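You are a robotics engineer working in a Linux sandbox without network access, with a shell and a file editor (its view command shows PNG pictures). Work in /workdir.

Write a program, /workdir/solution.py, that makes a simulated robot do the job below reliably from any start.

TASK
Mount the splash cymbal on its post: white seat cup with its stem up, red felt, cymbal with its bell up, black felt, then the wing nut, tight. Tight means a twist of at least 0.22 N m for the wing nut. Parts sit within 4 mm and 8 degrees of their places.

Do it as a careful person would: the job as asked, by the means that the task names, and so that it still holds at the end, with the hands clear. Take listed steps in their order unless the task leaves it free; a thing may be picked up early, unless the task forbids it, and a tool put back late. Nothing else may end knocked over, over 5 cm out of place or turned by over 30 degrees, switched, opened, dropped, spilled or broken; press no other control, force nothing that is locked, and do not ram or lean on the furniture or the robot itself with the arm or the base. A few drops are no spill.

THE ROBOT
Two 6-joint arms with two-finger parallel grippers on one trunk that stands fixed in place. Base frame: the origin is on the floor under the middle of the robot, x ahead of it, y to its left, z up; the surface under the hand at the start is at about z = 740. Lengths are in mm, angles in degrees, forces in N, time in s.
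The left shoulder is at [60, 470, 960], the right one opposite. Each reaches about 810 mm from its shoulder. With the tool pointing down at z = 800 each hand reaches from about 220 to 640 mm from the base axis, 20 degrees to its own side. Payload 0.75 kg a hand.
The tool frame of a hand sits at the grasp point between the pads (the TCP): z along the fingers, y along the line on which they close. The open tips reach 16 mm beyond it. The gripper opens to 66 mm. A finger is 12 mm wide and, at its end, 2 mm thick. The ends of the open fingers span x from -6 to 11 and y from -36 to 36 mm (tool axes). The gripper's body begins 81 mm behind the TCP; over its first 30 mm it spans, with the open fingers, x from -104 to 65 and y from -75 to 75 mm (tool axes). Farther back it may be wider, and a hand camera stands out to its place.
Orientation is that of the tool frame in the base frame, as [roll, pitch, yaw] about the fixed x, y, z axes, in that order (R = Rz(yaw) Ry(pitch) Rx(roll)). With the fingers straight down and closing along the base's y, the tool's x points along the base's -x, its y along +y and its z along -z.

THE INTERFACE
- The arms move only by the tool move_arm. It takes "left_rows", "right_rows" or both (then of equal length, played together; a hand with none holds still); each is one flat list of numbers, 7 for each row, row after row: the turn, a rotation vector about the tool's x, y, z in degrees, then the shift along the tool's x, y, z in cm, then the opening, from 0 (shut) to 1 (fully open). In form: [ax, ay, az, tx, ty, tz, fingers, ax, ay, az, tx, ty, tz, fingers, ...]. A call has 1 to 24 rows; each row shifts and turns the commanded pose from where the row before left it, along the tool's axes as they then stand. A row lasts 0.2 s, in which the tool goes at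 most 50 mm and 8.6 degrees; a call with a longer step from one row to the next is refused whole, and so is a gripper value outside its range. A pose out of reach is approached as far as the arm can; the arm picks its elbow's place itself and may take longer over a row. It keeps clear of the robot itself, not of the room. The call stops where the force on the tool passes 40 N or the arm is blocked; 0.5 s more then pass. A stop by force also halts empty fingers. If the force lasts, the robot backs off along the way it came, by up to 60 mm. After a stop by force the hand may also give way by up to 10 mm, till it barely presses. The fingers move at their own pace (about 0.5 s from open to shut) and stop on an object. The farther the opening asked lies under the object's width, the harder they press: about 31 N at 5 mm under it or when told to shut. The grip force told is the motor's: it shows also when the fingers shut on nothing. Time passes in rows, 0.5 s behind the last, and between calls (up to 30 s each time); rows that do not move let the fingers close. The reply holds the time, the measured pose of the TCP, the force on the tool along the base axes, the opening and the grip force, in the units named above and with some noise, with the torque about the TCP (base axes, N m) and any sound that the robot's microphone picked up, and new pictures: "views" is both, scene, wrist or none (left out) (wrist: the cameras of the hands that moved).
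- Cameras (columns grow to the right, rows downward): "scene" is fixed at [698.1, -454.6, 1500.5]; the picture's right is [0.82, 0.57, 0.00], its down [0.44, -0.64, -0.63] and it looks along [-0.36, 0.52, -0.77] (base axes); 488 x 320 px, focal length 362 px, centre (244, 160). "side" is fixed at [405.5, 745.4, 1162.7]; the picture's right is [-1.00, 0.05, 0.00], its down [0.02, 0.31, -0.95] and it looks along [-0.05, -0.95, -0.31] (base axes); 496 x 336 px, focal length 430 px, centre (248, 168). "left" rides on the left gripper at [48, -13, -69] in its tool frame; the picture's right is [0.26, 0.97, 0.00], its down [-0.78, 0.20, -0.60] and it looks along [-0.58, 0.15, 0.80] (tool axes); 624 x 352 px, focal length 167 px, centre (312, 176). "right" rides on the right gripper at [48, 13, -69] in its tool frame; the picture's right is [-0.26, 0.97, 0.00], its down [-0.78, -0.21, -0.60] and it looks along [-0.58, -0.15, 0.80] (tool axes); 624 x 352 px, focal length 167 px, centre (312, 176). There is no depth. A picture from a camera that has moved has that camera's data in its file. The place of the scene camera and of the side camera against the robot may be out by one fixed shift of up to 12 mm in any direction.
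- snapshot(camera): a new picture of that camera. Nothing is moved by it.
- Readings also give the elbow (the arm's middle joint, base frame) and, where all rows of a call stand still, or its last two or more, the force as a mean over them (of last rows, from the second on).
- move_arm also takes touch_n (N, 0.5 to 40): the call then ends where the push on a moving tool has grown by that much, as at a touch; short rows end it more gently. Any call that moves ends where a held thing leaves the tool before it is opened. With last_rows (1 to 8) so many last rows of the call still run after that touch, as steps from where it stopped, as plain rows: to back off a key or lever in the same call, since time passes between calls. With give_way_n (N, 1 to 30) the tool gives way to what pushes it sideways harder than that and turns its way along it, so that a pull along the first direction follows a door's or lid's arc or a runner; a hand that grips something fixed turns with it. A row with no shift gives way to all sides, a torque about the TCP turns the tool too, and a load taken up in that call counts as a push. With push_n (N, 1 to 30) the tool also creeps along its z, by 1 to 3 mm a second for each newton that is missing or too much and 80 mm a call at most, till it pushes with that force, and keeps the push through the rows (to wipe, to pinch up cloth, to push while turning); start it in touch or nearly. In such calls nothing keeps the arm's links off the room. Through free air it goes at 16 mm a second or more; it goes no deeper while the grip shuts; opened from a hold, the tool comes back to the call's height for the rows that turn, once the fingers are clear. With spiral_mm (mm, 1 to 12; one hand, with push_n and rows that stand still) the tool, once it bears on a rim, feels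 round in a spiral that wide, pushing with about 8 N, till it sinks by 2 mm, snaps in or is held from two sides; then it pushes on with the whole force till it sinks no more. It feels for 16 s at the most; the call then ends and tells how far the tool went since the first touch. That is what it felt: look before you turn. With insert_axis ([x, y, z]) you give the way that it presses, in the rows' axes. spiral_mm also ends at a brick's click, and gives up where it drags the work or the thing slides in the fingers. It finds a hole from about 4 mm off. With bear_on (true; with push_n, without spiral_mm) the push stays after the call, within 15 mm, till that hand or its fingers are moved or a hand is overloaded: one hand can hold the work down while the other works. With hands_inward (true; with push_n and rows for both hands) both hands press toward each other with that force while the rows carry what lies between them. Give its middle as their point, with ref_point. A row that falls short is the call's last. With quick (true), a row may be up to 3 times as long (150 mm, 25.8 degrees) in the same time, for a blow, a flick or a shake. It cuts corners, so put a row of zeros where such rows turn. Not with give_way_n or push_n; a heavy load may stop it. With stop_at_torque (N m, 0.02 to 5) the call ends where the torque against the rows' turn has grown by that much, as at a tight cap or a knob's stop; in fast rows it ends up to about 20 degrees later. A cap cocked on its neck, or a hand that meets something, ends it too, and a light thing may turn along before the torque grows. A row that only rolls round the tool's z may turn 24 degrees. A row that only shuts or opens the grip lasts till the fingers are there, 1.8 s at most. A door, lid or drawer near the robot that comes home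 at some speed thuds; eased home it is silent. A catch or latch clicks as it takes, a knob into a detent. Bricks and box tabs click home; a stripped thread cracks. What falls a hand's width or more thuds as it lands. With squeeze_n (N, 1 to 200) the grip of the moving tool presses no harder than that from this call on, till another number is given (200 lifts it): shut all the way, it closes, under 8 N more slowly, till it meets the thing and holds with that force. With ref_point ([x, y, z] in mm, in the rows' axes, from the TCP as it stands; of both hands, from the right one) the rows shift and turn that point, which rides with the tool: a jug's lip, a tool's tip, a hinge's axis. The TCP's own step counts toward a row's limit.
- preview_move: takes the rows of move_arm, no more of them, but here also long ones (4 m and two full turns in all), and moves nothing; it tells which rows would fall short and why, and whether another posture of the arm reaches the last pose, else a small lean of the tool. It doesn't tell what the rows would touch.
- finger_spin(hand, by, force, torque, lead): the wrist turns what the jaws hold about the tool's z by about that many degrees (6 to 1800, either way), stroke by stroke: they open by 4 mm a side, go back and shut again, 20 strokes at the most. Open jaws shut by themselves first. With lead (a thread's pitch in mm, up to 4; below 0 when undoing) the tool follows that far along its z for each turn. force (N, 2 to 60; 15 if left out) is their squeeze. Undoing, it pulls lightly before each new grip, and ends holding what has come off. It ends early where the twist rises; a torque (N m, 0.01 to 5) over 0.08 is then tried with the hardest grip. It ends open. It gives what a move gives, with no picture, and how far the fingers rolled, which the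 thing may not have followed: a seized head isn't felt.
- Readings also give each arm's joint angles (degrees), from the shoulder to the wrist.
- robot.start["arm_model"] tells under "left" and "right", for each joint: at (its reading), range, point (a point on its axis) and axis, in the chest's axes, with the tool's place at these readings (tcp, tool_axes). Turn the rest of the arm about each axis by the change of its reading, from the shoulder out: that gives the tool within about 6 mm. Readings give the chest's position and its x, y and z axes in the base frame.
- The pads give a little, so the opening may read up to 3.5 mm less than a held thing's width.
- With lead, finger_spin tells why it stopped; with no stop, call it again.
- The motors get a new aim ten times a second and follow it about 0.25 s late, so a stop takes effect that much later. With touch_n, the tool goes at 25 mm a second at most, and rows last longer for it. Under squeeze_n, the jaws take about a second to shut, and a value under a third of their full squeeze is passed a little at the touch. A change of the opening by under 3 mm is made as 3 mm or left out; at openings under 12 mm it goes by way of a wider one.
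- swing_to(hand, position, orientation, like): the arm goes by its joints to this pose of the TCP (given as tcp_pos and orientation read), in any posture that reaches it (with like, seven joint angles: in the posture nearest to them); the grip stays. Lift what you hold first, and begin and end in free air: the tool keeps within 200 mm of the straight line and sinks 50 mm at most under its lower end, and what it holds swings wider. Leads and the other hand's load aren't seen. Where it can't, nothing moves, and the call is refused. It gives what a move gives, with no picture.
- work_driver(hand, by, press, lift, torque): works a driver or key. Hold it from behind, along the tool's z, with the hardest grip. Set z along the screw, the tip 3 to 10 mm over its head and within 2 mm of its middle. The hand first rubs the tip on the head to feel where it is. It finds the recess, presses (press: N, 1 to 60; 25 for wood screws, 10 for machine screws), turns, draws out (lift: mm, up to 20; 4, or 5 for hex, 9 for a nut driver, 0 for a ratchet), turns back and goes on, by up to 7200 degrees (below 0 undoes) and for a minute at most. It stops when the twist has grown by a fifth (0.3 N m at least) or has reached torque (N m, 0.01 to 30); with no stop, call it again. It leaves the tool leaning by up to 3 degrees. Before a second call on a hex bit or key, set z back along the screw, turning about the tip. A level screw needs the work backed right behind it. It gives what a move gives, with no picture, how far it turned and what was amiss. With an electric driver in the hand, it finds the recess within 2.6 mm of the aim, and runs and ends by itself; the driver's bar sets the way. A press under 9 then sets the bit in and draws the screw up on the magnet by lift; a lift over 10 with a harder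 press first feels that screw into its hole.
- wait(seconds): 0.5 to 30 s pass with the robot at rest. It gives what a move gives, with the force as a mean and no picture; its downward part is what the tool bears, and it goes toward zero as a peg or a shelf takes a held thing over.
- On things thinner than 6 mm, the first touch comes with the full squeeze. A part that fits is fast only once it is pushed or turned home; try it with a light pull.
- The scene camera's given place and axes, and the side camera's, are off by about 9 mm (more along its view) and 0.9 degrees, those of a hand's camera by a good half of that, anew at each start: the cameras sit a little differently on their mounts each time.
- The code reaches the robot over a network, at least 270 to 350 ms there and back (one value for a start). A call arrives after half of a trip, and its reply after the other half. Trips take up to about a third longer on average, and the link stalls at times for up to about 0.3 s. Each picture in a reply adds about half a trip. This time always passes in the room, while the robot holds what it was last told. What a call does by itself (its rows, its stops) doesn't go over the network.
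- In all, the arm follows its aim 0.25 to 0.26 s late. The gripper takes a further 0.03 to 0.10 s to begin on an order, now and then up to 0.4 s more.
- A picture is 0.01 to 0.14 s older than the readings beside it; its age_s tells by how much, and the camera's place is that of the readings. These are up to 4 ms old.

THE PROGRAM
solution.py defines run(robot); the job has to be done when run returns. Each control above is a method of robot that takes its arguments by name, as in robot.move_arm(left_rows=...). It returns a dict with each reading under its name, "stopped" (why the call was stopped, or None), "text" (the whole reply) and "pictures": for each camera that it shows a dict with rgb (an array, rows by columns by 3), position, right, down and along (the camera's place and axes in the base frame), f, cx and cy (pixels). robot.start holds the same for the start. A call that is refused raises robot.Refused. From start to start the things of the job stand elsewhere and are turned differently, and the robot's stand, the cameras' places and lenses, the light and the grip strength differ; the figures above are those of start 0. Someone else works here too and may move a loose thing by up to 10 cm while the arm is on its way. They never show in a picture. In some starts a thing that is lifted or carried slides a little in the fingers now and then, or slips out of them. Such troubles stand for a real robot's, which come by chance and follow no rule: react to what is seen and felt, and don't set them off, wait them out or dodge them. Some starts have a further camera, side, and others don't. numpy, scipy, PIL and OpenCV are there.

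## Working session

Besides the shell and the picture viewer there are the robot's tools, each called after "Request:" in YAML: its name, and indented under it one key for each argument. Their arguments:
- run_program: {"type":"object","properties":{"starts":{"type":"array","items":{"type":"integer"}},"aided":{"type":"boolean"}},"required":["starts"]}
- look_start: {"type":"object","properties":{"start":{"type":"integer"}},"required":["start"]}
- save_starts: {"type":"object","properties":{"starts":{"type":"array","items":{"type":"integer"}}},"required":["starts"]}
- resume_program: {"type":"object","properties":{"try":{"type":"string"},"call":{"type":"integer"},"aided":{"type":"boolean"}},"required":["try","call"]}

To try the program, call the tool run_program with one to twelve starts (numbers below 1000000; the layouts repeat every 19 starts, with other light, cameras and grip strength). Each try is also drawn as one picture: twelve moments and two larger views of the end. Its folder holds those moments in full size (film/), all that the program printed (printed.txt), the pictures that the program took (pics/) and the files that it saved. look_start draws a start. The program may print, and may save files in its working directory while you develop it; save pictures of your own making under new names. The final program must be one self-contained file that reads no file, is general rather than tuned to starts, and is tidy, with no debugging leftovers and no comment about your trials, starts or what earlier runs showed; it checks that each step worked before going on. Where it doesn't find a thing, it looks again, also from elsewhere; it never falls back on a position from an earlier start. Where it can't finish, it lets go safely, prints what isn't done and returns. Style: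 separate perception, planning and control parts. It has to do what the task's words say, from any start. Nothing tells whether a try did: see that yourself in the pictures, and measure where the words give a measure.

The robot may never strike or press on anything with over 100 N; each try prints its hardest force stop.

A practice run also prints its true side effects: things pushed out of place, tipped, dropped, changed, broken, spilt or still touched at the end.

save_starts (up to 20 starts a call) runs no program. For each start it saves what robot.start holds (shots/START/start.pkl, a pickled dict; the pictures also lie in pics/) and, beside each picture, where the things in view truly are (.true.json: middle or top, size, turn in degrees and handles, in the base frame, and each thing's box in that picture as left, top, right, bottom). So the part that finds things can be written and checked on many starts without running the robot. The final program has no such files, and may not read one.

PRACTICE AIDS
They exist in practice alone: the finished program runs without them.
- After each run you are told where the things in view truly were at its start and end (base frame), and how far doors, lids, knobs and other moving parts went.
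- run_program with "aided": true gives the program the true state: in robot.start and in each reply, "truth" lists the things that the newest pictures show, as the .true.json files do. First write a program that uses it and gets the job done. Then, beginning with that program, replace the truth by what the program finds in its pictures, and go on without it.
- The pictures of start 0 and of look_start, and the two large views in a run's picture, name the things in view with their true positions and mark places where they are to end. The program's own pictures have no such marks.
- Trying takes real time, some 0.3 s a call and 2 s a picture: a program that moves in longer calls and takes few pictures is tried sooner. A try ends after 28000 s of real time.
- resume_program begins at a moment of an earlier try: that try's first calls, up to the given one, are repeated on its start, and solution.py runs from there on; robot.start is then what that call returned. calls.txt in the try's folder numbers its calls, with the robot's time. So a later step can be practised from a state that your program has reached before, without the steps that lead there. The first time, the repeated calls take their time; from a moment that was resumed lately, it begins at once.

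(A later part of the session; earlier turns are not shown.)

```bash
cd /workdir; cat src/a_geometry.py src/b1_shapes.py
```

```text
"""Mount a splash cymbal on its post: seat cup, red felt, cymbal, black felt, wing nut.

Parts of this file, in order: geometry, perception, planning, control, the job.
Lengths are in mm and angles in degrees; a pose is a 4 x 4 matrix.
"""
from dataclasses import dataclass
from functools import cached_property
from itertools import product

import cv2
import numpy as np
from scipy.spatial import ConvexHull
from scipy.spatial.transform import Rotation

# ======================================================================================
# Geometry
# ======================================================================================

X, Y, Z = np.eye(3)
SIDES = ("left", "right")
TABLE = 740.0
FULL_OPENING = 66.0


def norm(v):
    return np.linalg.norm(v, axis=-1)


def unit(v):
    v = np.asarray(v, float)
    return v / (norm(v)[..., None] + 1e-12)


def wrap(angle, period=360.0):
    return (angle + period / 2) % period - period / 2


def rot(vector):
    return cv2.Rodrigues(np.radians(np.asarray(vector, float)))[0]


def rotvec(R):
    return Rotation.from_matrix(R).as_rotvec(degrees=True)


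def pose(R=np.eye(3), p=(0, 0, 0)):
    T = np.eye(4)
    T[:3, :3], T[:3, 3] = R, p
    return T


def shift(p):
    return pose(p=p)


def inv(T):
    return pose(T[:3, :3].T, -T[:3, :3].T @ T[:3, 3])


def apply(T, points):
    return np.asarray(points, float) @ T[:3, :3].T + T[:3, 3]


def turn_about(point, vector):
    R = rot(vector)
    return pose(R, point - R @ point)


def nudge(T, step):
    """T turned about its own origin by step[:3] and shifted by step[3:], in the outer axes."""
    return pose(rot(step[:3]) @ T[:3, :3], T[:3, 3] + step[3:])


def gap(T, goal):
    """The step that nudges T to goal."""
    return np.r_[rotvec(goal[:3, :3] @ T[:3, :3].T), goal[:3, 3] - T[:3, 3]]


def heading_of(v):
    return np.degrees(np.arctan2(v[1], v[0]))


def direction(heading):
    return rot(Z * heading) @ X


def angle_between(a, b):
    return np.degrees(np.arccos(np.clip(unit(a) @ unit(b), -1, 1)))


def grid(reach, step, axes):
    """Shifts along the given axes, up to reach either way."""
    steps = np.arange(-np.ceil(reach / step), np.ceil(reach / step) + 1) * step
    return np.stack(np.meshgrid(*[steps] * len(axes)), -1).reshape(-1, len(axes)) @ np.array(axes)


def ring(radius, z=0.0, count=48):
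    angles = np.arange(count) * 2 * np.pi / count
    return np.c_[radius * np.cos(angles), radius * np.sin(angles), np.full(count, float(z))]


def along_loop(corners, spacing):
    """Evenly spaced points round a closed polygon, and its direction at each."""
    sides = np.roll(corners, -1, 0) - corners
    ends = np.cumsum(norm(sides))
    count = max(8, int(ends[-1] / spacing))
    at = (np.arange(count) + 0.5) * ends[-1] / count
    side = np.searchsorted(ends, at)
    tangents = unit(sides[side])
    return corners[side] + sides[side] - (ends[side] - at)[:, None] * tangents, tangents


def hand_axes(heading, tilt=0.0, roll=0.0):
    """Fingers down, then raised by tilt toward heading, then rolled about themselves."""
    return rot(Z * heading) @ rot(-Y * tilt) @ np.diag([-1.0, 1.0, -1.0]) @ rot(Z * roll)


class Kinematics:
    """One arm: waist, shoulder, elbow and a spherical wrist, as the robot's model gives them."""

    JOINTS = [0, 1, 3, 4, 5, 6]

    def __init__(self, model, chest):
        pick = lambda key: np.array(model[key], float)[self.JOINTS]
        self.at, self.range = pick("at"), pick("range")
        self.points, self.axes = pick("point") + chest, unit(pick("axis"))
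        R = Rotation.from_matrix(np.transpose(model["tool_axes"])).as_matrix()
        self.tool = pose(R, np.add(model["tcp"], chest))
        self.shoulder, elbow, wrist = self.points[[1, 2, 4]]
        self.upper, self.fore = norm(elbow - self.shoulder), norm(wrist - elbow)
        self.wrist_in_tool = apply(inv(self.tool), wrist)
        pitch = np.cross(Z, wrist - self.shoulder)
        self.signs = np.sign((self.axes * [Z, pitch, pitch, wrist - elbow, pitch, R[:, 2]]).sum(1))
        self.zero = self.at - self.signs * self._angles(self.tool, np.sign(self.at[4]))

    def chain(self, q):
        """The tool's pose, and a point and the direction of each joint's axis."""
        T, points, axes = np.eye(4), [], []
        for point, axis, turn in zip(self.points, self.axes, q - self.at):
            points.append(apply(T, point))
            axes.append(T[:3, :3] @ axis)
            T = T @ turn_about(point, axis * turn)
        return T @ self.tool, np.array(points), np.array(axes)

    def forward(self, q):
        return self.chain(q)[0]

    def jacobian(self, q):
        """The tool's step (as in nudge) for one degree of each joint."""
        T, points, axes = self.chain(q)
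        return np.vstack([axes.T, np.radians(np.cross(axes, T[:3, 3] - points)).T])

    def slack(self, T):
        """How much farther the wrist could go from the shoulder."""
        return self.upper + self.fore - norm(apply(T, self.wrist_in_tool) - self.shoulder)

    def _angles(self, T, bend):
        w = apply(T, self.wrist_in_tool) - self.shoulder
        a, b, d = self.upper, self.fore, min(norm(w), self.upper + self.fore)
        rise = np.arctan2(w[2], norm(w[:2]))
        upper = np.degrees(rise + np.arccos(np.clip((a * a + d * d - b * b) / (2 * a * d), -1, 1)))
        fore = np.degrees(rise - np.arccos(np.clip((b * b + d * d - a * a) / (2 * b * d), -1, 1)))
        M = (rot(Z * heading_of(w)) @ rot(-Y * fore)).T @ np.c_[T[:3, 2], T[:3, 1], -T[:3, 0]]
        roll = np.arctan2(bend * M[1, 0], -bend * M[2, 0])
        pitch = bend * np.arccos(np.clip(M[0, 0], -1, 1))
        spin = np.arctan2(bend * M[0, 1], bend * M[0, 2])
        return np.r_[heading_of(w), -upper, upper - fore, np.degrees([roll, pitch, spin])]

    def inverse(self, T, near):
        """The joint angles for T that lie nearest to near; they may exceed the joints' range."""
        options = [near + wrap(self.zero + self.signs * self._angles(T, bend) - near) for bend in (1, -1)]
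        return min(options, key=lambda q: abs(q - near).sum())

    def postures(self, T):
        return [wrap(self.zero + self.signs * self._angles(T, bend)) for bend in (1, -1)]

    def leeway(self, q):
        """How far the joints are from their ends."""
        return min((q - self.range[:, 0]).min(), (self.range[:, 1] - q).min())


# ======================================================================================
# Perception: the shapes of the things
# ======================================================================================

POST, CUP, RED, CYMBAL, BLACK, NUT = "post", "seat cup", "red felt", "cymbal", "black felt", "wing nut"
FELTS = (RED, BLACK)
FELT_WIDTH = 37.4
ROD_TOP = 118.0
# Heights of the undersides over the table: of the cymbal on its rest, and of the parts on the post.
ON_REST = 44.0
SEATS = {CUP: 70.0, RED: 77.6, CYMBAL: 71.8, BLACK: 92.0, NUT: 103.5}


class Shape:
    """A thing of convex pieces, with its origin in the middle of its underside and z along its hole.

    The outlines of the pieces and the closed lines show as edges; plain pieces only hide things.
    cue names the colour that sets the thing off from the table.
    """

    def __init__(self, cue, pieces, lines=(), plain=()):
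        self.cue, self.pieces, self.lines = cue, pieces, list(lines)
        self.solids = [np.unique(ConvexHull(piece).equations.round(3), axis=0) for piece in (*pieces, *plain)]
        self.columns = [(norm(piece[:, :2]).max(), piece[:, 2].max()) for piece in (*pieces, *plain)]
        self.corners = np.vstack([*pieces, *plain])
        self.radius, self.height = np.max(self.columns, axis=0)
        self.middle = Z * np.vstack(pieces)[:, 2].max() / 2

    def blocks(self, starts, ends):
        """Which of the straight ways from starts to ends pass through the thing."""
        blocked = np.zeros(len(starts), bool)
        for planes in self.solids:
            a, b = (points @ planes[:, :3].T + planes[:, 3] + 0.15 for points in (starts, ends))
            cut = a / np.where(a == b, 1e-9, a - b)
            enter = np.where(a > 0, np.where(b < 0, cut, 2), 0).max(1)
            blocked |= enter < np.where((a <= 0) & (b > 0), cut, 1).min(1)
        return blocked

    def outline(self, eye):
        """The edge points seen from the eye, their tangents, and which of them bound the thing."""
        sight = unit(self.middle - eye)
        right = unit(np.cross(sight, Z + 0.01 * X))
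        loops = []
        for piece in self.pieces:
            seen = (piece - eye) @ np.c_[right, np.cross(sight, right), sight]
            flat = (500 * seen[:, :2] / np.maximum(seen[:, 2:], 1)).astype(np.float32)
            loops.append(piece[cv2.convexHull(flat, clockwise=True, returnPoints=False)[:, 0]])
        edges = [along_loop(loop, 1.6 + self.radius / 40) for loop in loops + self.lines]
        points, tangents = (np.vstack(part) for part in zip(*edges))
        outer = np.arange(len(points)) < sum(len(edge[0]) for edge in edges[:len(loops)])
        visible = ~self.blocks(points, eye[None])
        bounding = outer & ~self.blocks(points, 2 * points - eye)
        return points[visible], tangents[visible], bounding[visible]

    def resting(self, tip):
        """The thing's pose when it is tipped about x and lies with its middle over the origin."""
        R = rot(X * tip)
        return pose(R, np.r_[-(R @ self.middle)[:2], -(self.corners @ R[2]).min()])


def lathe(*profile):
    return np.vstack([ring(radius, z, 120 if radius > 35 else 48) for radius, z in profile])


def cylinder(radius, foot, top):
    return lathe((radius, foot), (radius, top))


def felt_shape(cue, width=FELT_WIDTH):
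    """A felt, pressed to an oval of this width along y."""
    squash = np.array([(FELT_WIDTH / width) ** 0.0, width / FELT_WIDTH, 1])
    return Shape(cue, [cylinder(FELT_WIDTH / 2, 0, 12) * squash], [ring(6.8, z) * squash for z in (0, 12)])


def nut_shape():
    wing = np.array([(10.3, 0, 3), (20, 0, 8.5), (23.5, 0, 20), (22, 0, 24.5), (17, 0, 25), (14.5, 0, 24), (10, 0, 14)])
    faces = [[wing * [side, 1, 1] + Y * y for y in (-2.5, 2.5)] for side in (1, -1)]
    return Shape("chrome", [cylinder(10.5, 0, 14), *map(np.vstack, faces)],
                 [*faces[0], *faces[1], *(ring(radius, z) for radius in (4, 10.5) for z in (0, 14))])


SHAPES = {
    POST: Shape("dark", [cylinder(41.9, 0, 4.7)],
                plain=[cylinder(15, 4.7, 21), cylinder(12.5, 21, 69.9), cylinder(4.2, 70, ROD_TOP)]),
    CUP: Shape("white", [cylinder(20, 0, 7.4), lathe((5.8, 7.4), (5.8, 30.5), (4.8, 32))], [ring(4.1, 32)]),
    RED: felt_shape("red"),
    BLACK: felt_shape("dark"),
    CYMBAL: Shape("gold", [lathe((76, 0), (76, 0.7), (30, 8.5)), lathe((30, 8.5), (24, 16), (20, 20))]),
    NUT: nut_shape(),
}
# The angle by which a part is tipped when it lies on its side.
TIPPED = {CUP: 121, RED: 90, BLACK: 90, NUT: 90}


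def upright(T):
    return T[2, 2] > 0.9


def attitudes(name, fallen):
    """The poses in which a thing may rest with its middle over the table's origin."""
    shape = SHAPES[name]
    turned = lambda tip, angles: [pose(rot(Z * angle), Z * TABLE) @ shape.resting(tip) for angle in angles]
    if name == NUT:
        return turned(90, range(0, 360, 10)) + turned(0, range(0, 180, 10))
    if name == CYMBAL:
        return [shift(Z * (TABLE + height)) for height in (ON_REST, 0)[:1 + fallen]]
    return turned(0, [0]) + (turned(TIPPED[name], range(0, 360, 12)) if fallen and name != POST else [])
```

```bash
cd /workdir; cat src/b2_pictures.py
```

```text
# ======================================================================================
# Perception: pictures, and finding shapes in them
# ======================================================================================

def sample(image, pixels, method=cv2.INTER_LINEAR):
    rows = pixels.reshape(-1, pixels.shape[-2], 2).astype(np.float32)
    values = [cv2.remap(image, part, None, method, borderMode=cv2.BORDER_REPLICATE)
              for part in np.array_split(rows, 1 + len(rows) // 30000)]
    return np.concatenate(values).reshape(pixels.shape[:-1] + image.shape[2:])


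class Picture:
    """One camera's picture; pose is where the camera is believed to have been."""

    def __init__(self, data):
        self.rgb = data["rgb"].astype(np.float32)
        self.f = data["f"]
        self.centre = np.array([data["cx"], data["cy"]]) - 0.5
        self.size = np.array(self.rgb.shape[1::-1])
        R = Rotation.from_matrix(np.c_[data["right"], data["down"], data["along"]]).as_matrix()
        self.pose = pose(R, data["position"])
        self.free = np.ones(self.rgb.shape[:2], np.uint8)
        self.smooth = cv2.GaussianBlur(self.rgb, (0, 0), 0.8)
        r, g, b = np.moveaxis(np.log(self.smooth + 10), 2, 0)
        glare = np.clip((self.smooth.min(2) - 190) / 40, 0, 1)
        self.cues = {"red": r - g, "dark": -g, "white": 2.5 * r - g, "gold": 2.2 * r - g - 0.6 * b,
                     "chrome": 4 * (r - g) + 0.6 * glare}

    @cached_property
    def grain(self):
        """Cosine and sine of twice the angle of the edges' normals, fading where there is no edge."""
        dx, dy = (cv2.Sobel(np.sqrt(self.smooth), -1, *order, scale=1 / 8) for order in ((1, 0), (0, 1)))
        xx, yy, xy = (dx * dx).sum(2), (dy * dy).sum(2), (dx * dy).sum(2)
        return np.dstack([xx - yy, 2 * xy]) / (xx + yy + 0.08)[..., None]

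    def project(self, points, camera=None):
        local = apply(inv(self.pose if camera is None else camera), points)
        return self.centre + self.f * local[..., :2] / np.maximum(local[..., 2:], 1e-3)

    def pixel_size(self, point):
        """How many mm a pixel covers at the point."""
        return max(apply(inv(self.pose), point)[2], 30) / self.f

    def shows(self, pixels, border=3):
        inside = ((pixels >= border) & (pixels < self.size - 1 - border)).all(-1)
        u, v = np.moveaxis(np.clip(np.round(pixels), 0, self.size - 1).astype(int), -1, 0)
        return inside & (self.free[v, u] > 0)

    def cover(self, points, margin=2):
        """Mark the convex hull of the points as hiding what lies behind it."""
        hull = cv2.convexHull(np.clip(self.project(points), -5000, 5000).round().astype(np.int32))
        cv2.fillConvexPoly(self.free, hull, 0)
        cv2.polylines(self.free, [hull], True, 0, 2 * margin + 1)

    def outline(self, shape, T, others=()):
        """The edges of a thing at pose T, without what the hand or others (shape, pose) hide."""
        eye = self.pose[:3, 3]
        points, tangents, bounding = shape.outline(apply(inv(T), eye))
        points, tangents = apply(T, points), tangents @ T[:3, :3].T
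        keep = self.shows(self.project(points))
        for other, place in others:
            if norm(place[:2, 3] - T[:2, 3]) < 260:
                keep[keep] = ~other.blocks(apply(inv(place), points[keep]), apply(inv(place), eye[None]))
        return points[keep], tangents[keep], bounding[keep]

    def normals(self, points, tangents):
        """The pixels of points on an edge, and the edge's outward normals there."""
        pixels = self.project(points)
        along = unit(self.project(points + 0.05 * tangents) - pixels)
        return pixels, np.c_[-along[:, 1], along[:, 0]]

    def trace(self, pixels, normals, reach):
        """The strongest edge near each pixel along its normal: where it is, and whether there is one."""
        steps = np.arange(-reach - 1, reach + 1.01, 0.25)
        line = pixels[:, None] + steps[:, None] * normals[:, None]
        across = np.c_[-normals[:, 1], normals[:, 0]][:, None]
        colours = sum(sample(self.rgb, line + k * across, cv2.INTER_CUBIC) for k in (-0.7, 0, 0.7)) / 3
        slope, steps = norm(colours[:, 6:] - colours[:, :-6]), steps[4:-4]
        before, middle, after = slope[:, :-2], slope[:, 1:-1], slope[:, 2:]
        peaks = (middle >= before) & (middle > after)
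        best = np.arange(len(pixels)), np.argmax(peaks * middle * np.exp(-0.5 * (steps / reach) ** 2), 1)
        bend = np.minimum(before[best] - 2 * middle[best] + after[best], -1e-6)
        offset = steps[best[1]] + np.clip(0.125 * (before[best] - after[best]) / bend, -0.2, 0.2)
        return pixels + offset[:, None] * normals, peaks.any(1) & (middle[best] > 14)

    def contrast(self, cue, pixels, normals, width=2.0):
        """By how much the cue is stronger inside an outline than outside, from -1 to 1."""
        image = self.cues[cue]
        step = sample(image, pixels - width * normals) - sample(image, pixels + width * normals)
        return np.clip(step / 0.4, -1, 1)

    def likeness(self, cue, outline, shifts):
        """How well the outline, moved by each of the shifts, agrees with the edges and colours; 1 at best."""
        points, tangents, bounding = outline
        normals = self.normals(points, tangents)[1]
        pixels = self.project(points + shifts[:, None])
        shown = self.shows(pixels)
        doubled = np.c_[normals[:, 0] ** 2 - normals[:, 1] ** 2, 2 * normals[:, 0] * normals[:, 1]]
        edges = ((sample(self.grain, pixels) * doubled).sum(2) * shown).mean(1)
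        if cue is None or not bounding.any():
            return edges
        colours = self.contrast(cue, pixels[:, bounding], normals[bounding]) * shown[:, bounding]
        return (edges + colours.mean(1)) / 2


def best_match(picture, shape, poses, shifts, others=(), coloured=True):
    """The likeness and the pose of the best of all poses and shifts; None if too little is in view."""
    matches = []
    for T in poses:
        outline = picture.outline(shape, T, others)
        if outline[2].sum() >= 24:
            scores = picture.likeness(shape.cue if coloured else None, outline, shifts)
            matches.append((scores.max(), shift(shifts[np.argmax(scores)]) @ T))
    return max(matches, key=lambda match: match[0], default=None)


def robust_step(residual, jacobian, scale, sigma, information, error):
    """One Gauss-Newton step against outliers; error is the estimate's distance from its prior."""
    weight = 1 / (1 + (residual / scale) ** 2) / sigma ** 2
    hessian = information + jacobian.T @ (jacobian * weight[:, None])
    return -np.linalg.solve(hessian, jacobian.T @ (weight * residual) + information @ error), hessian


def fit_pose(picture, outline, start, prior, spread, axes=np.eye(3), reaches=(3, 2, 1.5, 1.5)):
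    """Refine a rigid thing's pose so that its edges lie on the picture's.

    outline(T) gives edge points and tangents; spread is the prior's, in turns about and shifts along
    the given axes. Returns the pose and the share of the outline that has an edge on it.
    """
    frame = np.kron(np.eye(2), axes)
    information = frame @ np.diag(np.power(spread, -2.0)) @ frame.T
    T, share = start, 0.0
    for reach in reaches:
        points, tangents = outline(T)[:2]
        if len(points) < 8:
            return T, 0.0
        pixels, normals = picture.normals(points, tangents)
        found, good = picture.trace(pixels, normals, reach)
        local = apply(inv(T), points)
        miss = lambda P: ((picture.project(apply(P, local)) - found) * normals).sum(1) * good
        for _ in range(3):
            residual = miss(T)
            jacobian = np.transpose([miss(nudge(T, 0.01 * step)) - residual for step in np.eye(6)]) / 0.01
            T = nudge(T, robust_step(residual, jacobian, reach / 4, 0.5, information, gap(prior, T))[0])
        share = np.mean(good & (abs(miss(T)) < 0.6))
    return T, share


def likely_spots(picture, name, places, count):
    """Those of the places (x, y) at which a blob of the thing's size and colour stands out most."""
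    shape = SHAPES[name]
    height = TABLE + shape.middle[2] * 0.7 + ON_REST * (name == CYMBAL)
    inner = np.vstack([ring(shape.radius * k, 0, 8) for k in (0.45, 0.75)])
    outer = ring(shape.radius * 1.15 + 9, 0, 12)
    pixels = picture.project(np.c_[places, np.full(len(places), height)][:, None] + np.vstack([inner, outer]))
    values = sample(picture.cues[shape.cue], pixels)
    around = np.sort(values[:, len(inner):], axis=1)[:, 8:9]
    scores = np.tanh((values[:, :len(inner)] - around) / 0.4).mean(1) * (picture.shows(pixels).mean(1) > 0.7)
    spots = []
    while len(spots) < count and scores.max() > 0.1:
        spots.append(places[np.argmax(scores)])
        scores[norm(places - spots[-1]) < shape.radius + 10] = 0
    return spots


def rest_match(picture, name, poses, reach, others):
    """The likeness and pose of a thing that rests within reach of one of the poses; None if out of view."""
    shape, step = SHAPES[name], picture.pixel_size(poses[0][:3, 3])
    match = best_match(picture, shape, poses, grid(reach, max(step, reach / 9), (X, Y)), others)
    if match is None:
        return None
    T = match[1]
    spin = 8 if name == NUT or not upright(T) else 0.01
    T = fit_pose(picture, lambda P: picture.outline(shape, P, others), T, T, [0.01, 0.01, spin, 5, 5, 0.01])[0]
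    return best_match(picture, shape, [T], np.zeros((1, 3)), others)


def search(picture, name, places, others, fallen):
    """The likeness and pose of what looks most like the thing at the places (x, y); None if nothing does."""
    matches = [rest_match(picture, name, [shift([*spot, 0]) @ T for T in attitudes(name, fallen)], 12, others)
               for spot in likely_spots(picture, name, places, 3)]
    return max(filter(None, matches), key=lambda match: match[0], default=None)


# ======================================================================================
# Perception: the fingers
# ======================================================================================

# Corners of one finger in the tool frame, with y measured from its pad.
FINGER_EDGES = [((8.0, 0.1, 16.1), (-1.65, 0.0, 16.0), np.linspace(0.2, 0.8, 6)),
                ((-1.65, 0.0, 16.0), (-18.1, 4.55, -30.0), np.linspace(0.08, 1, 20)),
                ((13.0, 12.35, -8.0), (8.0, 1.95, 16.1), np.linspace(0, 0.92, 20))]
FINGER_HULLS = [[(8, 0, 16), (8, 2, 16), (-1.7, 0, 16), (-1.7, 2, 16), (-28, 7, -58), (20, 7, -45),
                 (16, 19, -23), (-25, 40, -50)],
                [(21, 6, -30), (21, 41, -42), (19, 30, -30), (27, 6, -50), (27, 42, -50), (-28, 7, -60), (-28, 42, -60),
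                 (24, 6, -70), (24, 42, -70)]]


def both_fingers(points, opening):
    points = np.add(points, Y * opening / 2)
    return points, points * [1, -1, 1]


def finger_outline(opening):
    points = np.vstack([np.add(a, np.outer(t, np.subtract(b, a))) for a, b, t in FINGER_EDGES])
    tangents = np.vstack([np.tile(unit(np.subtract(b, a)), (len(t), 1)) for a, b, t in FINGER_EDGES])
    return np.vstack(both_fingers(points, opening)), np.vstack([tangents, tangents * [-1, 1, -1]])


def find_fingers(picture, tool, opening):
    """The pose of the fingers that the picture shows near the pose read, and how well it fits."""
    points, tangents = finger_outline(opening)
    outline = lambda T: (apply(T, points), tangents @ T[:3, :3].T)
    normals = picture.normals(*outline(tool))[1]
    shifts = grid(15, 1.5, (X, Y, Z))
    pixels = picture.project(outline(tool)[0] + shifts[:, None])
    best = shifts[np.argmax(picture.contrast("dark", pixels, normals).mean(1))]
    return fit_pose(picture, outline, shift(best) @ tool, tool, [0.4] * 3 + [5] * 3, reaches=(4, 3, 2, 1.5))


def cover_fingers(picture, tool, opening):
    for hull in FINGER_HULLS:
        for finger in both_fingers(hull, opening):
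            picture.cover(apply(tool, finger))
```

```bash
cd /workdir; cat src/b3_world.py; cat src/d_control.py
```

```text
# ======================================================================================
# Perception: where the hands and the things truly are
# ======================================================================================

class World:
    """A Kalman filter for the errors of each arm's readings and the places of the round things.

    An arm's errors are: joint offsets (6), sag under gravity (4), the pose of its foot (6), the
    pose of its fingers (6), and a small remainder (6) that changes as the arm moves.
    """

    ARM_SPREAD = np.r_[0.7, 1, 1, 1.8, 1.8, 2.2, [0.2] * 4, 0.5, 0.5, 0.3, 6, 6, 5,
                       0.6, 0.6, 1.5, 1.5, 1.5, 1.5, [0.15] * 3, [0.5] * 3]
    REMAINDER = slice(22, 28)

    def __init__(self, kinematics):
        count = len(self.ARM_SPREAD)
        self.kinematics = kinematics
        self.slots = {side: np.arange(count) + count * i for i, side in enumerate(SIDES)}
        self.slots.update({name: np.arange(2) + 2 * count + 2 * i for i, name in enumerate(SHAPES)})
        self.state = np.zeros(2 * count + 2 * len(SHAPES))
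        self.covariance = np.diag(np.r_[self.ARM_SPREAD, self.ARM_SPREAD, np.ones(2 * len(SHAPES))] ** 2)
        self.standing = set()
        self.mount = {}
        self.last_look = {}

    def put(self, name, xy, spread):
        """Note that a thing rests at about xy, whatever was known of it before."""
        slot = self.slots[name]
        self.state[slot] = xy[:2]
        self.covariance[slot, :] = self.covariance[:, slot] = 0
        self.covariance[slot, slot] = spread ** 2
        self.standing.add(name)

    def place(self, name, state=None):
        xy = (self.state if state is None else state)[self.slots[name]]
        return shift([*xy, TABLE + RESTING_HEIGHT[name]])

    def places(self, without=None, state=None):
        return [(name, self.place(name, state)) for name in sorted(self.standing - {without})]

    @staticmethod
    def _gravity_torques(tool, points, axes):
        """About shoulder, elbow, forearm and wrist, in N m."""
        weights = [(8, points[1:3].mean(0), 1), (4, 0.7 * points[2] + 0.3 * points[4], 2),
                   (4, 0.3 * points[2] + 0.7 * points[4], 3), (8, apply(tool, [-8, 0, -110]), 4)]
        return np.array([sum(w * np.cross(Z, at - points[j]) @ axes[j] for w, at, link in weights if link >= j)
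                         for j in (1, 2, 3, 4)]) / 1000

    def _model(self, side, read, q, errors):
        """The fingers' true pose, and its step (as in nudge) for each of the errors."""
        _, points, axes = self.kinematics[side].chain(q)
        torques = self._gravity_torques(read, points, axes)
        offsets = errors[:6] + np.r_[0, errors[6:10] * torques, 0]
        T = shift(errors[13:16]) @ turn_about(points[0], errors[10:13])
        for point, axis, offset in zip(points, axes, offsets):
            T = T @ turn_about(point, axis * offset)
        T = nudge(T @ read @ pose(rot(errors[16:19]), errors[19:22]), errors[self.REMAINDER])
        turns = lambda point, axis: np.c_[axis, np.radians(np.cross(axis, T[:3, 3] - point))].T
        joints, slides = turns(points, axes), np.eye(6)[:, 3:]
        return T, np.hstack([joints, joints[:, 1:5] * torques, turns(points[0], np.eye(3)), slides,
                             np.kron(np.eye(2), T[:3, :3]), np.eye(6)])

    def true_pose(self, side, read, q):
        return self._model(side, read, q, self.state[self.slots[side]])[0]

    def reading_for(self, side, goal, q):
        """The joint angles near q that the arm reads when its fingers truly are at goal."""
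        arm, read = self.kinematics[side], goal
        for _ in range(4):
            q = arm.inverse(read, q)
            read = read @ inv(self.true_pose(side, read, q)) @ goal
        return arm.inverse(read, q), read

    def _let_remainder_change(self, side, read):
        step = gap(self.last_look.get(side, read), read)
        kept = np.exp(-0.02 - norm(step[:3]) / 30 - norm(step[3:]) / 120)
        slot = self.slots[side][self.REMAINDER]
        self.state[slot] *= kept
        self.covariance[slot, :] *= kept
        self.covariance[:, slot] *= kept
        self.covariance[slot, slot] += (1 - kept ** 2) * self.ARM_SPREAD[self.REMAINDER] ** 2
        self.last_look[side] = read

    def _linearise(self, picture, side, read, q, state, marks):
        """Residuals and Jacobian of marks: (name, points on it, pixels found, normals)."""
        tool, by_error = self._model(side, read, q, state[self.slots[side]])
        residuals, rows = [], []
        for name, local, found, normals in marks:
            points = apply(self.place(name, state), local)
            miss = lambda T: ((picture.project(points, T @ self.mount[side]) - found) * normals).sum(1)
            residuals.append(miss(tool))
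            by_step = np.transpose([miss(nudge(tool, 0.01 * s)) - residuals[-1] for s in np.eye(6)]) / 0.01
            rows.append(np.zeros((len(points), len(state))))
            rows[-1][:, self.slots[side]] = by_step @ by_error
            rows[-1][:, self.slots[name]] = -by_step[:, 3:5]
        return np.concatenate(residuals), np.vstack(rows)

    def _spot(self, picture, side, read, q, name):
        """Search for a thing's outline around its expected place; None if too little is in view."""
        T = self.place(name)
        points, tangents, bounding = visible_outline(picture, name, T, self.places(name))
        points, tangents = points[bounding], tangents[bounding]
        if len(points) < 24 or norm(np.ptp(picture.project(points), axis=0)) < 14:
            return None
        middle = np.tile(points.mean(0) - T[:3, 3], (2, 1))
        jacobian = self._linearise(picture, side, read, q, self.state, [(name, middle, 0, np.eye(2))])[1]
        reach = np.clip(3 * np.sqrt(np.trace(jacobian @ self.covariance @ jacobian.T)), 3, 36)
        pixels, normals = picture.normals(points, tangents)
        shifts = grid(reach, 1, 2)
        width = 1.8 + 0.01 * min(reach, 15) * np.sqrt(norm(np.ptp(pixels, axis=0)))
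        moved = pixels + shifts[:, None]
        scores = (picture.contrast(SHAPES[name].cue, moved, normals, width) * picture.shows(moved)).mean(1)
        found = picture.project(apply(T, middle)) + shifts[np.argmax(scores)]
        return scores.max(), (name, middle, found, np.eye(2))

    def observe(self, picture, side, read, q):
        """Learn from a hand camera's picture. Returns, for each thing in view, whether it is there."""
        self._let_remainder_change(side, read)
        camera = lambda state: self._model(side, read, q, state[self.slots[side]])[0] @ self.mount[side]
        picture.pose = camera(self.state)
        spots = {name: self._spot(picture, side, read, q, name) for name in sorted(self.standing)}
        there = {name: spot[0] > 0.5 for name, spot in spots.items() if spot}
        marks = [spots[name][1] for name in there if there[name]]
        if not marks:
            return there
        information, state = np.linalg.inv(self.covariance), self.state.copy()
        for scale in (20, 6, 3):
            residual, jacobian = self._linearise(picture, side, read, q, state, marks)
            state += robust_step(residual, jacobian, scale, 1.0, information, state - self.state)[0]
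        for reach in (3, 2, 1.5):
            picture.pose, marks = camera(state), []
            for name in [name for name in there if there[name]]:
                T = self.place(name, state)
                points, tangents, _ = visible_outline(picture, name, T, self.places(name, state))
                if len(points) < 12:
                    continue
                pixels, normals = picture.normals(points, tangents)
                found, strength = picture.trace(pixels, normals, reach)
                good = strength > 14
                if reach < 2 and np.mean(good & (norm(found - pixels) < 0.8)) < 0.5:
                    there[name] = False
                elif good.any():
                    marks.append((name, points[good] - T[:3, 3], found[good], normals[good]))
            if not marks:
                picture.pose = camera(self.state)
                return there
            for _ in range(2):
                residual, jacobian = self._linearise(picture, side, read, q, state, marks)
                step, hessian = robust_step(residual, jacobian, reach / 3, 0.7, information, state - self.state)
                state += step
        self.state, self.covariance = state, np.linalg.inv(hessian)
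        picture.pose = camera(state)
        return there


# ======================================================================================
# Control
# ======================================================================================

class Arm:
    """Moves one arm. Goals are true poses of the fingers; the joints' sag and friction are allowed for."""

    FRICTION = np.array([0.13, 1.15, 0.35, 0.2, 0.25, 0.25])

    def __init__(self, robot, side, world):
        self.robot, self.side, self.world = robot, side, world
        self.kinematics = world.kinematics[side]
        self._note(robot.start)
        self.camera_as_read = inv(self.read) @ Picture(robot.start["pictures"][side]).pose
        self.sag = np.array([0, 1.4, 0.3, 0, 0, 0])
        self.aim = self.q - self.sag
        self.fingers = 1.0

    def _note(self, reply):
        value = lambda key: np.array(reply[f"{self.side}_{key}"], float)
        self.read = pose(Rotation.from_euler("xyz", value("orientation"), degrees=True).as_matrix(), value("tcp_pos"))
        self.q = self.kinematics.inverse(self.read, value("joint angles")[Kinematics.JOINTS])
        self.opening = float(value("opening"))
        self.force, self.torque = value("contact_force"), value("ft_torque")
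        self.stopped = reply.get("stopped")

    @property
    def pose(self):
        return self.world.true_pose(self.side, self.read, self.q)

    def joints_for(self, goal, near=None):
        return self.world.reading_for(self.side, goal, self.q if near is None else near)[0]

    def _send(self, rows, **options):
        """Play rows of turn and shift; False if the robot stopped them."""
        for first in range(0, len(rows), 24):
            flat = [float(x) for row in rows[first:first + 24] for x in (*row, self.fingers)]
            self._note(self.robot.move_arm(**{f"{self.side}_rows": flat}, views="none", **options))
            if self.stopped:
                self.aim = self.q.copy()
                return False
        return True

    def _play(self, aims, **options):
        """Command these joint angles one after another."""
        rows, last = [], self.kinematics.forward(self.aim)
        for aim in aims:
            T = self.kinematics.forward(aim)
            turn, move = rotvec(last[:3, :3].T @ T[:3, :3]), apply(inv(last), T[:3, 3])
            count = int(max(norm(move) / 48, norm(turn) / 8.4)) + 1
            rows += [np.r_[turn / count, rot(-turn * i / count) @ move / count / 10] for i in range(count)]
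            last = T
        self.aim = aims[-1]
        return self._send(rows, **options)

    def _command(self, aim):
        T, self.aim = self.kinematics.forward(aim), aim
        self._note(self.robot.swing_to(
            hand=self.side, position=T[:3, 3].tolist(), like=np.insert(aim, 2, 0).tolist(),
            orientation=Rotation.from_matrix(T[:3, :3]).as_euler("xyz", degrees=True).tolist()))

    def _learn_sag(self, travel):
        surprise = self.q - self.aim - self.sag + self.FRICTION * np.sign(travel)
        self.sag += 0.5 * (abs(travel) > 0.5) * np.clip(surprise, -0.5, 0.5)

    def relax(self):
        """Stay here and press on nothing."""
        self._command(self.q - self.sag)

    def swing(self, q):
        """Go to the joint angles q, straight in the joints."""
        travel = q - self.q
        self._command(q - self.sag + self.FRICTION * np.tanh(travel / 0.1))
        self._learn_sag(travel)

    def follow(self, poses, free=True, **options):
        """Pass through the poses, a row for each; free means that nothing will be touched."""
        path = [self.q]
        for T in poses:
            path.append(self.joints_for(T, path[-1]))
        slack, aims = np.clip(self.aim + self.sag - self.q, -self.FRICTION, self.FRICTION), []
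        for before, q in zip(path, path[1:]):
            slack = np.clip(slack + self.FRICTION * (q - before) / 0.06, -self.FRICTION, self.FRICTION)
            aims.append(q - self.sag + slack)
        arrived = self._play(aims, **options)
        if arrived and free:
            self._learn_sag((abs(slack) == self.FRICTION) * np.sign(slack) * abs(path[-1] - path[0]))
        return arrived

    def line(self, goal, pace=12.0, **options):
        """Go straight to the goal, by about pace mm a row."""
        start, step = self.pose, gap(self.pose, goal)
        count = int(max(norm(step[3:]), 3 * norm(step[:3])) / pace) + 1
        return self.follow([nudge(start, step * (i + 1) / count) for i in range(count)], **options)

    def settle(self, goal, tolerance=1.0, tries=3):
        for _ in range(tries):
            if norm(gap(self.pose, goal)[3:]) < tolerance:
                break
            self.line(goal)

    def seek(self, push, width):
        """Press down and feel round for a hole."""
        self._send([np.zeros(6)] * 4, push_n=push, spiral_mm=width, insert_axis=(-self.pose[2, :3]).tolist())
        self.relax()

    def roll(self, angle, pace=24.0, **options):
        """Turn the last joint alone, clockwise as seen along the fingers."""
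        count = int(np.ceil(abs(angle) / pace))
        self.aim = self.aim + self.kinematics.signs * [0, 0, 0, 0, 0, angle]
        return self._send([[0, 0, angle / count, 0, 0, 0]] * count, **options)

    def grip(self, opening, **options):
        self.fingers = float(np.clip(opening / FULL_OPENING, 0, 1))
        self._send([np.zeros(6)], **options)
        return self.opening

    def photograph(self):
        """A picture from the hand; the readings are brought up to date with it."""
        picture = Picture(self.robot.snapshot(camera=self.side)["pictures"][self.side])
        self.read = picture.pose @ inv(self.camera_as_read)
        self.q = self.kinematics.inverse(self.read, self.q)
        return picture
```

```bash
cd /workdir; cat dev/harness.py dev/prim.py
```

```text
# ---- dev harness
import pickle, builtins, traceback
np.set_printoptions(precision=2,suppress=True,linewidth=220)
_f=open('dev.txt','w')
def dbg(*a,**k): builtins.print(*a,**k,file=_f,flush=True)
TN={'seat cup':CUP,'red cymbal felt':RED,'black cymbal felt':BLACK,'splash cymbal':CYMBAL,'wing nut':NUT}
POSTS={0:(510,-50),1:(510,100),2:(510,-50),3:(510,-50),4:(510,-50),5:(560,100),6:(510,-50),7:(510,-50),8:(510,100),9:(510,-50),10:(510,50),11:(560,0),12:(489,256),13:(510,50),14:(510,-50),15:(510,50),16:(510,0),17:(510,50),18:(510,50)}
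import os
START=int(os.getcwd().split('start')[-1]) if 'start' in os.getcwd() else 0
PICS=[]
class Spy:
    def __init__(s,robot): s.r=robot; s.start=robot.start; s.Refused=robot.Refused; s.n=0; s.t=0; s.truth={}; s.calls=[]; s._tr(robot.start)
    def _tr(s,r):
        for t in r.get('truth') or []: s.truth[TN.get(t['name'],t['name'])]=t
    def __getattr__(s,name):
        def f(**k):
            r=getattr(s.r,name)(**k); s.n+=1; s.t=r.get('t',s.t); s._tr(r); s.last=r
            s.calls.append((name,k,{a:b for a,b in r.items() if a!='pictures'}))
            extra=[l for l in r.get('text','').split('\n') if l and not l.startswith(('left_','right_','t:','chest','picture','left joints','right joints','stops so far','stopped in'))]
            if name not in('snapshot',) and (extra or r.get('stopped')): dbg('   #',s.n,name,r.get('stopped'),extra)
            return r
        return f
    def tr(s,name):
        t=s.truth[name]; return f"{name}: c{t['centre']} yaw {t['yaw']} tilt {t['tilt']} z{t['foot_top_z']}"
def show(a,tag='',goal=None):
    dbg(f"#{a.robot.n} t{a.robot.t:.1f}",tag,a.side[0],'p',a.pose[:3,3],*(('miss',gap(goal,a.pose)) if goal is not None else ()),'F',a.force,'M',a.torque,'op',a.opening,'aim-q',a.aim+a.sag-a.q,'sag',a.sag[1:3],'q',a.q.round())
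def mask(p,T,opening):
    for h in FINGER_HULLS:
        for f in both_fingers(h,opening): p.cover(apply(T,f))
def look(a,tag='',held=None):
    W=a.world; p=a.photograph(); p.pose=a.pose@W.mount[a.side]; mask(p,a.pose,a.opening)
    if held is not None: p.cover(apply(a.pose@held[1],SHAPES[held[0]].hull()),4)
    T0=a.pose; there=W.observe(p,a.side,a.read,a.q)
    dbg('  look',len(PICS),tag,gap(T0,a.pose),''.join(k[0].upper() if v else k[0] for k,v in there.items()))
    PICS.append(dict(tag=tag,rgb=p.rgb.astype(np.uint8),pose=p.pose,f=p.f,centre=p.centre,tool=a.pose,opening=a.opening,places=dict(W.places()),held=held,truth=dict(a.robot.truth),n=a.robot.n))
    return p
def snap(robot,cam,tag=''):
    if cam in robot.start['pictures']:
        p=Picture(robot.snapshot(camera=cam)['pictures'][cam]); dbg('  snap',len(PICS),tag)
        PICS.append(dict(tag=tag,rgb=p.rgb.astype(np.uint8),pose=p.pose,f=p.f,centre=p.centre,truth=dict(robot.truth),n=robot.n))
def setup(robot):
    S=robot.start
    K={s:Kinematics(S['arm_model'][s],np.array([0,0,960.])) for s in SIDES}; W=World(K)
    A={s:Arm(robot,s,W) for s in SIDES}
    for s in SIDES:
        p=Picture(S['pictures'][s]); T,sh=find_fingers(p,A[s].read,A[s].opening); W.mount[s]=inv(T)@p.pose; dbg(s,W.mount[s][:3,3],sh)
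    for n in SHAPES: W.put(n,np.array(POSTS[START%19] if n==POST else robot.truth[n]['centre'],float),8 if n==POST else 1.0)
    return W,A
def head(a,p): return heading_of(np.asarray(p)-a.kinematics.shoulder)
def goto(a,T):
    q=min([q for q in a.kinematics.postures(T) if a.kinematics.leeway(q)>3],key=lambda q:abs(q[3]))
    a.swing(a.joints_for(T,q))
def park(a): goto(a,pose(hand_axes(0),[330,380 if a.side=='left' else -380,1080]))
def refresh(robot,W,name):
    W.put(name,np.array(robot.truth[name]['centre'],float),2.0)
def run(robot):
    robot=Spy(robot)
    try: experiment(robot)
    except Exception: dbg(traceback.format_exc())
    finally: pickle.dump(dict(pics=PICS,calls=robot.calls,start=robot.start),open('log.pkl','wb'))
TIP=np.array([3.2,0,16]); GRIP=np.array([3.2,0,13])
def tilt_for(a,p,roll=0,margin=14,lo=8):
    for t in range(lo,60):
        R=hand_axes(head(a,p),t,roll)
        if a.kinematics.slack(pose(R,p-R@GRIP))>margin: return t
def held_fit(a,name,held,tag=''):
    p=look(a,tag,(name,held)); p.free[:]=1; mask(p,a.pose,a.opening)
    T,share=fit_pose(p,lambda T:visible_outline(p,name,T),a.pose@held,a.pose@held,[3,3,.1,2,2,2],(5,3,2,1.5))
    dbg('  held',name,gap(a.pose@held,T),round(share,2),'at',T[:3,3],'axis',T[:3,2]*57.3,a.robot.tr(name)); PICS[-1]['fit']=(name,T)
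    return inv(a.pose)@T
def pick(a,name):
    W=a.world; refresh(a.robot,W,name); c=W.place(name)[:3,3]
    t=max(tilt_for(a,c+[0,0,40]),tilt_for(a,W.place(POST)[:3,3]+[0,0,135])); R=hand_axes(head(a,c),t); dbg('tilt',t)
    h=(1.2 if name==CUP else 2.5)+3*np.cos(np.radians(t))+4.85*np.sin(np.radians(t))
    at=lambda up: pose(R,W.place(name)[:3,3]+[0,0,h+up]-R@GRIP)
    a.grip(62); a.swing(a.joints_for(shift(-30*direction(head(a,c)))@at(150))); a.line(at(45)); look(a,'pre'); a.line(at(15),pace=6); look(a,'pre')
    a.line(at(0),pace=4,free=False); show(a,'down',at(0)); T=a.pose
    a.grip(0,squeeze_n=200 if name==CUP else SQ); show(a,'grip',at(0))
    held=inv(T)@W.place(name); held[1,3]-=apply(held,[0,0,h])[1]; W.standing.discard(name)
    a.line(shift([0,0,40])@a.pose); show(a,'lift'); held=held_fit(a,name,held,'lift')
    if a.opening<10:
        a.grip(60); a.line(up(a.pose,100)); look(a); return pick(a,name)
    a.line(shift([0,0,100]-30*direction(head(a,c)))@a.pose)
    return held,t
def over(a,held,R0,z,off=(0,0)):
    ax=R0@held[:3,2]; R=rot(np.degrees(np.cross(ax,Z)))@R0
    return pose(R,a.world.place(POST)[:3,3]+[*off,z]-R@held[:3,3])
def where(a,held): return (a.pose@held)[:3,3]-a.world.place(POST)[:3,3]
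def survey(A):
    l,r=A['left'],A['right']
    for p,t in (([350,150,1000],10),([430,50,950],20)):
        park(r) if t==10 else None
        T=pose(hand_axes(head(l,p),t),p); goto(l,T); look(l)
    park(l)
    for p,t in (([400,-100,980],10),([430,0,950],20)):
        T=pose(hand_axes(head(r,p),t),p); goto(r,T); look(r)
def survey(A):
    l,r=A['left'],A['right']; park(r)
    for a,s in ((l,1),(r,-1)):
        for p,t,ro in (([350,150*s,1000],10,0),([430,50*s,950],20,0),([440,60*s,960],20,110),([440,60*s,960],20,-110),([430,50*s,930],20,0)):
            T=pose(hand_axes(head(a,p),t,ro),p); goto(a,T); look(a)
        if s==1: park(l)
def retreat(a,name):
    a.grip(60); show(a,'open'); look(a,'open'); dbg(a.robot.tr(name))
    T=a.pose; a.line(pose(T[:3,:3],np.r_[T[:2,3]-15*direction(head(a,T[:3,3]))[:2],TABLE+160])); look(a,'clear'); dbg(a.robot.tr(name))
    a.line(shift(-60*direction(head(a,T[:3,3])))@a.pose)
def nut_truth(robot):
    t=robot.truth[NUT]; c=np.array(t['centre'],float)
    if t['tilt']>45:
        z=direction(t['yaw']-90); x=direction(t['yaw']); c[2]=TABLE+10.5
        return pose(np.c_[x,np.cross(z,x),z],c-12.5*z)
    return pose(rot(Z*t['yaw']),c-12.5*Z)
def gpose(R,p,G=GRIP): return pose(R,p-R@G)
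def up(T,h): return shift([0,0,h])@T
def stand_up(a,spot,h2,a1=35,a2=48):
    robot=a.robot; N=nut_truth(robot); G=np.array([3.2,0,11])
    T=gpose(hand_axes(heading_of(-N[:3,2]),a1,180),apply(N,[0,0,20.5]),G)
    a.grip(64); goto(a,up(T,150)); a.line(up(T,50)); look(a,'nut'); a.line(up(T,20),pace=6); look(a,'nut')
    a.line(T,pace=4); show(a,'down',T); a.grip(0,squeeze_n=200); show(a,'grip'); look(a,'grip'); dbg(robot.tr(NUT))
    held=inv(a.pose)@N
    a.line(up(T,150)); look(a,'lift'); dbg(robot.tr(NUT))
    if a.opening<10: return stand_up(a,spot,h2) if robot.truth[NUT]['tilt']>45 else None
    T=gpose(hand_axes(h2,a2,0),np.r_[spot,TABLE+21.5],G)
    goto(a,up(T,120)); a.line(up(T,20)); look(a,'pre'); dbg(robot.tr(NUT))
    a.line(T,pace=3,free=False); show(a,'set',T); look(a,'set'); dbg(robot.tr(NUT))
    a.grip(64); look(a,'open'); dbg(robot.tr(NUT)); a.line(up(T,50)); look(a,'clear'); dbg(robot.tr(NUT)); a.line(up(T,130))
def take_nut(a,tilt,h):
    robot=a.robot; N=nut_truth(robot); h=h+wrap(heading_of(N[:3,0])-h,180)
    T=gpose(hand_axes(h,tilt),apply(N,[0,0,8]))
    a.grip(45); goto(a,up(T,130)); a.line(up(T,30)); look(a,'nut2')
    a.line(T,pace=4); show(a,'down',T); held=inv(a.pose)@N; held[1,3]-=apply(held,[0,0,8])[1]
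    a.grip(0,squeeze_n=200); show(a,'grip'); look(a,'grip'); dbg(robot.tr(NUT))
    a.line(up(T,160)); look(a,'lift'); dbg(robot.tr(NUT),(a.pose@held)[:3,3])
    return held

def mount_ring(a,name,seat):
    W=a.world; held,t=pick(a,name); R0=hand_axes(head(a,W.place(POST)[:3,3]),t)
    a.swing(a.joints_for(over(a,held,R0,150))); a.line(over(a,held,R0,132),pace=6); held=held_fit(a,name,held,'over')
    a.line(over(a,held,R0,122),pace=3); show(a,'near'); dbg('   w',where(a,held))
    for z in ((114,) if name==CUP else (107,))+(98,seat+1):
        a.line(over(a,held,R0,z),pace=3,free=False); show(a,'down'); dbg('   w',where(a,held))
        if where(a,held)[2]>z+2.5:
            if name==CUP: a.seek(5,4); show(a,'spiral'); dbg('   w',where(a,held))
            break
    retreat(a,name)
def cymbal_truth(robot,a):
    t=robot.truth[CYMBAL]; f=unit(np.r_[a.pose[:2,2],0]); R=rot(np.cross(Z,f)*t['tilt'])
    return pose(R,np.array(t['centre'])-10*R[:,2])
def mount_cymbal(l,r,depth=45):
    robot=l.robot; W=l.world; refresh(robot,W,CYMBAL)
    c=W.place(CYMBAL)[:3,3]; T=pose(hand_axes(head(l,c),10),c+[0,0,120]); goto(l,T); look(l)
    d=direction(-90)
    def at(rad,z,pitch=21):
        R=hand_axes(-90,90-pitch,-90); return pose(R,np.r_[W.place(CYMBAL)[:2,3],TABLE+z]-rad*d-R@TIP)
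    l.grip(32)
    goto(l,at(110,160)); l.line(at(100,70)); look(l)
    l.line(at(88,48),pace=5); show(l,'pre',at(88,48)); look(l)
    l.line(at(depth,47.5),pace=5); show(l,'in',at(depth,47.5)); look(l); dbg(robot.tr(CYMBAL))
    W.standing.discard(CYMBAL)
    l.grip(0,squeeze_n=8); show(l,'grip'); look(l,'cg'); dbg(robot.tr(CYMBAL))
    l.line(at(depth,68,8),pace=3,free=False); show(l,'lift'); look(l,'cl'); dbg(robot.tr(CYMBAL))
    l.grip(0,squeeze_n=200); show(l,'grip'); look(l,'cl'); dbg(robot.tr(CYMBAL))
    l.line(at(depth,160,0),pace=6); show(l,'lift'); look(l,'cl'); dbg(robot.tr(CYMBAL)); held=inv(l.pose)@cymbal_truth(robot,l); dbg(held[:3,3])
    P=W.place(POST)[:3,3]; h=-70
    def on(z,off=(0,0)):
        R=hand_axes(h,90,-90); return pose(R,P+[*off,z]-R@apply(held,[0,0,19]))
    hole=lambda: apply(l.pose@held,[0,0,19])-P
    l.line(on(160),pace=15); l.line(on(128),pace=6); look(l,'co'); dbg(robot.tr(CYMBAL)); held=inv(l.pose)@cymbal_truth(robot,l); dbg(held[:3,3],hole())
    goto(r,pose(hand_axes(head(r,P),25),P+[0,0,150]-110*direction(head(r,P)))); look(r,'cr')
    for z in (121,108,100,94):
        l.line(on(z),pace=3,free=z>105); show(l,'down'); dbg('   w',hole()); look(l,'cd'); look(r,'cr'); dbg(robot.tr(CYMBAL))
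    l.grip(48); show(l,'open'); look(r,'cr'); dbg(robot.tr(CYMBAL))
    l.line(shift(-50*direction(h))@l.pose,pace=6); look(r,'cr'); dbg(robot.tr(CYMBAL)); look(l,'cl')
    l.line(up(l.pose,120)); park(l)
SQ=4
```

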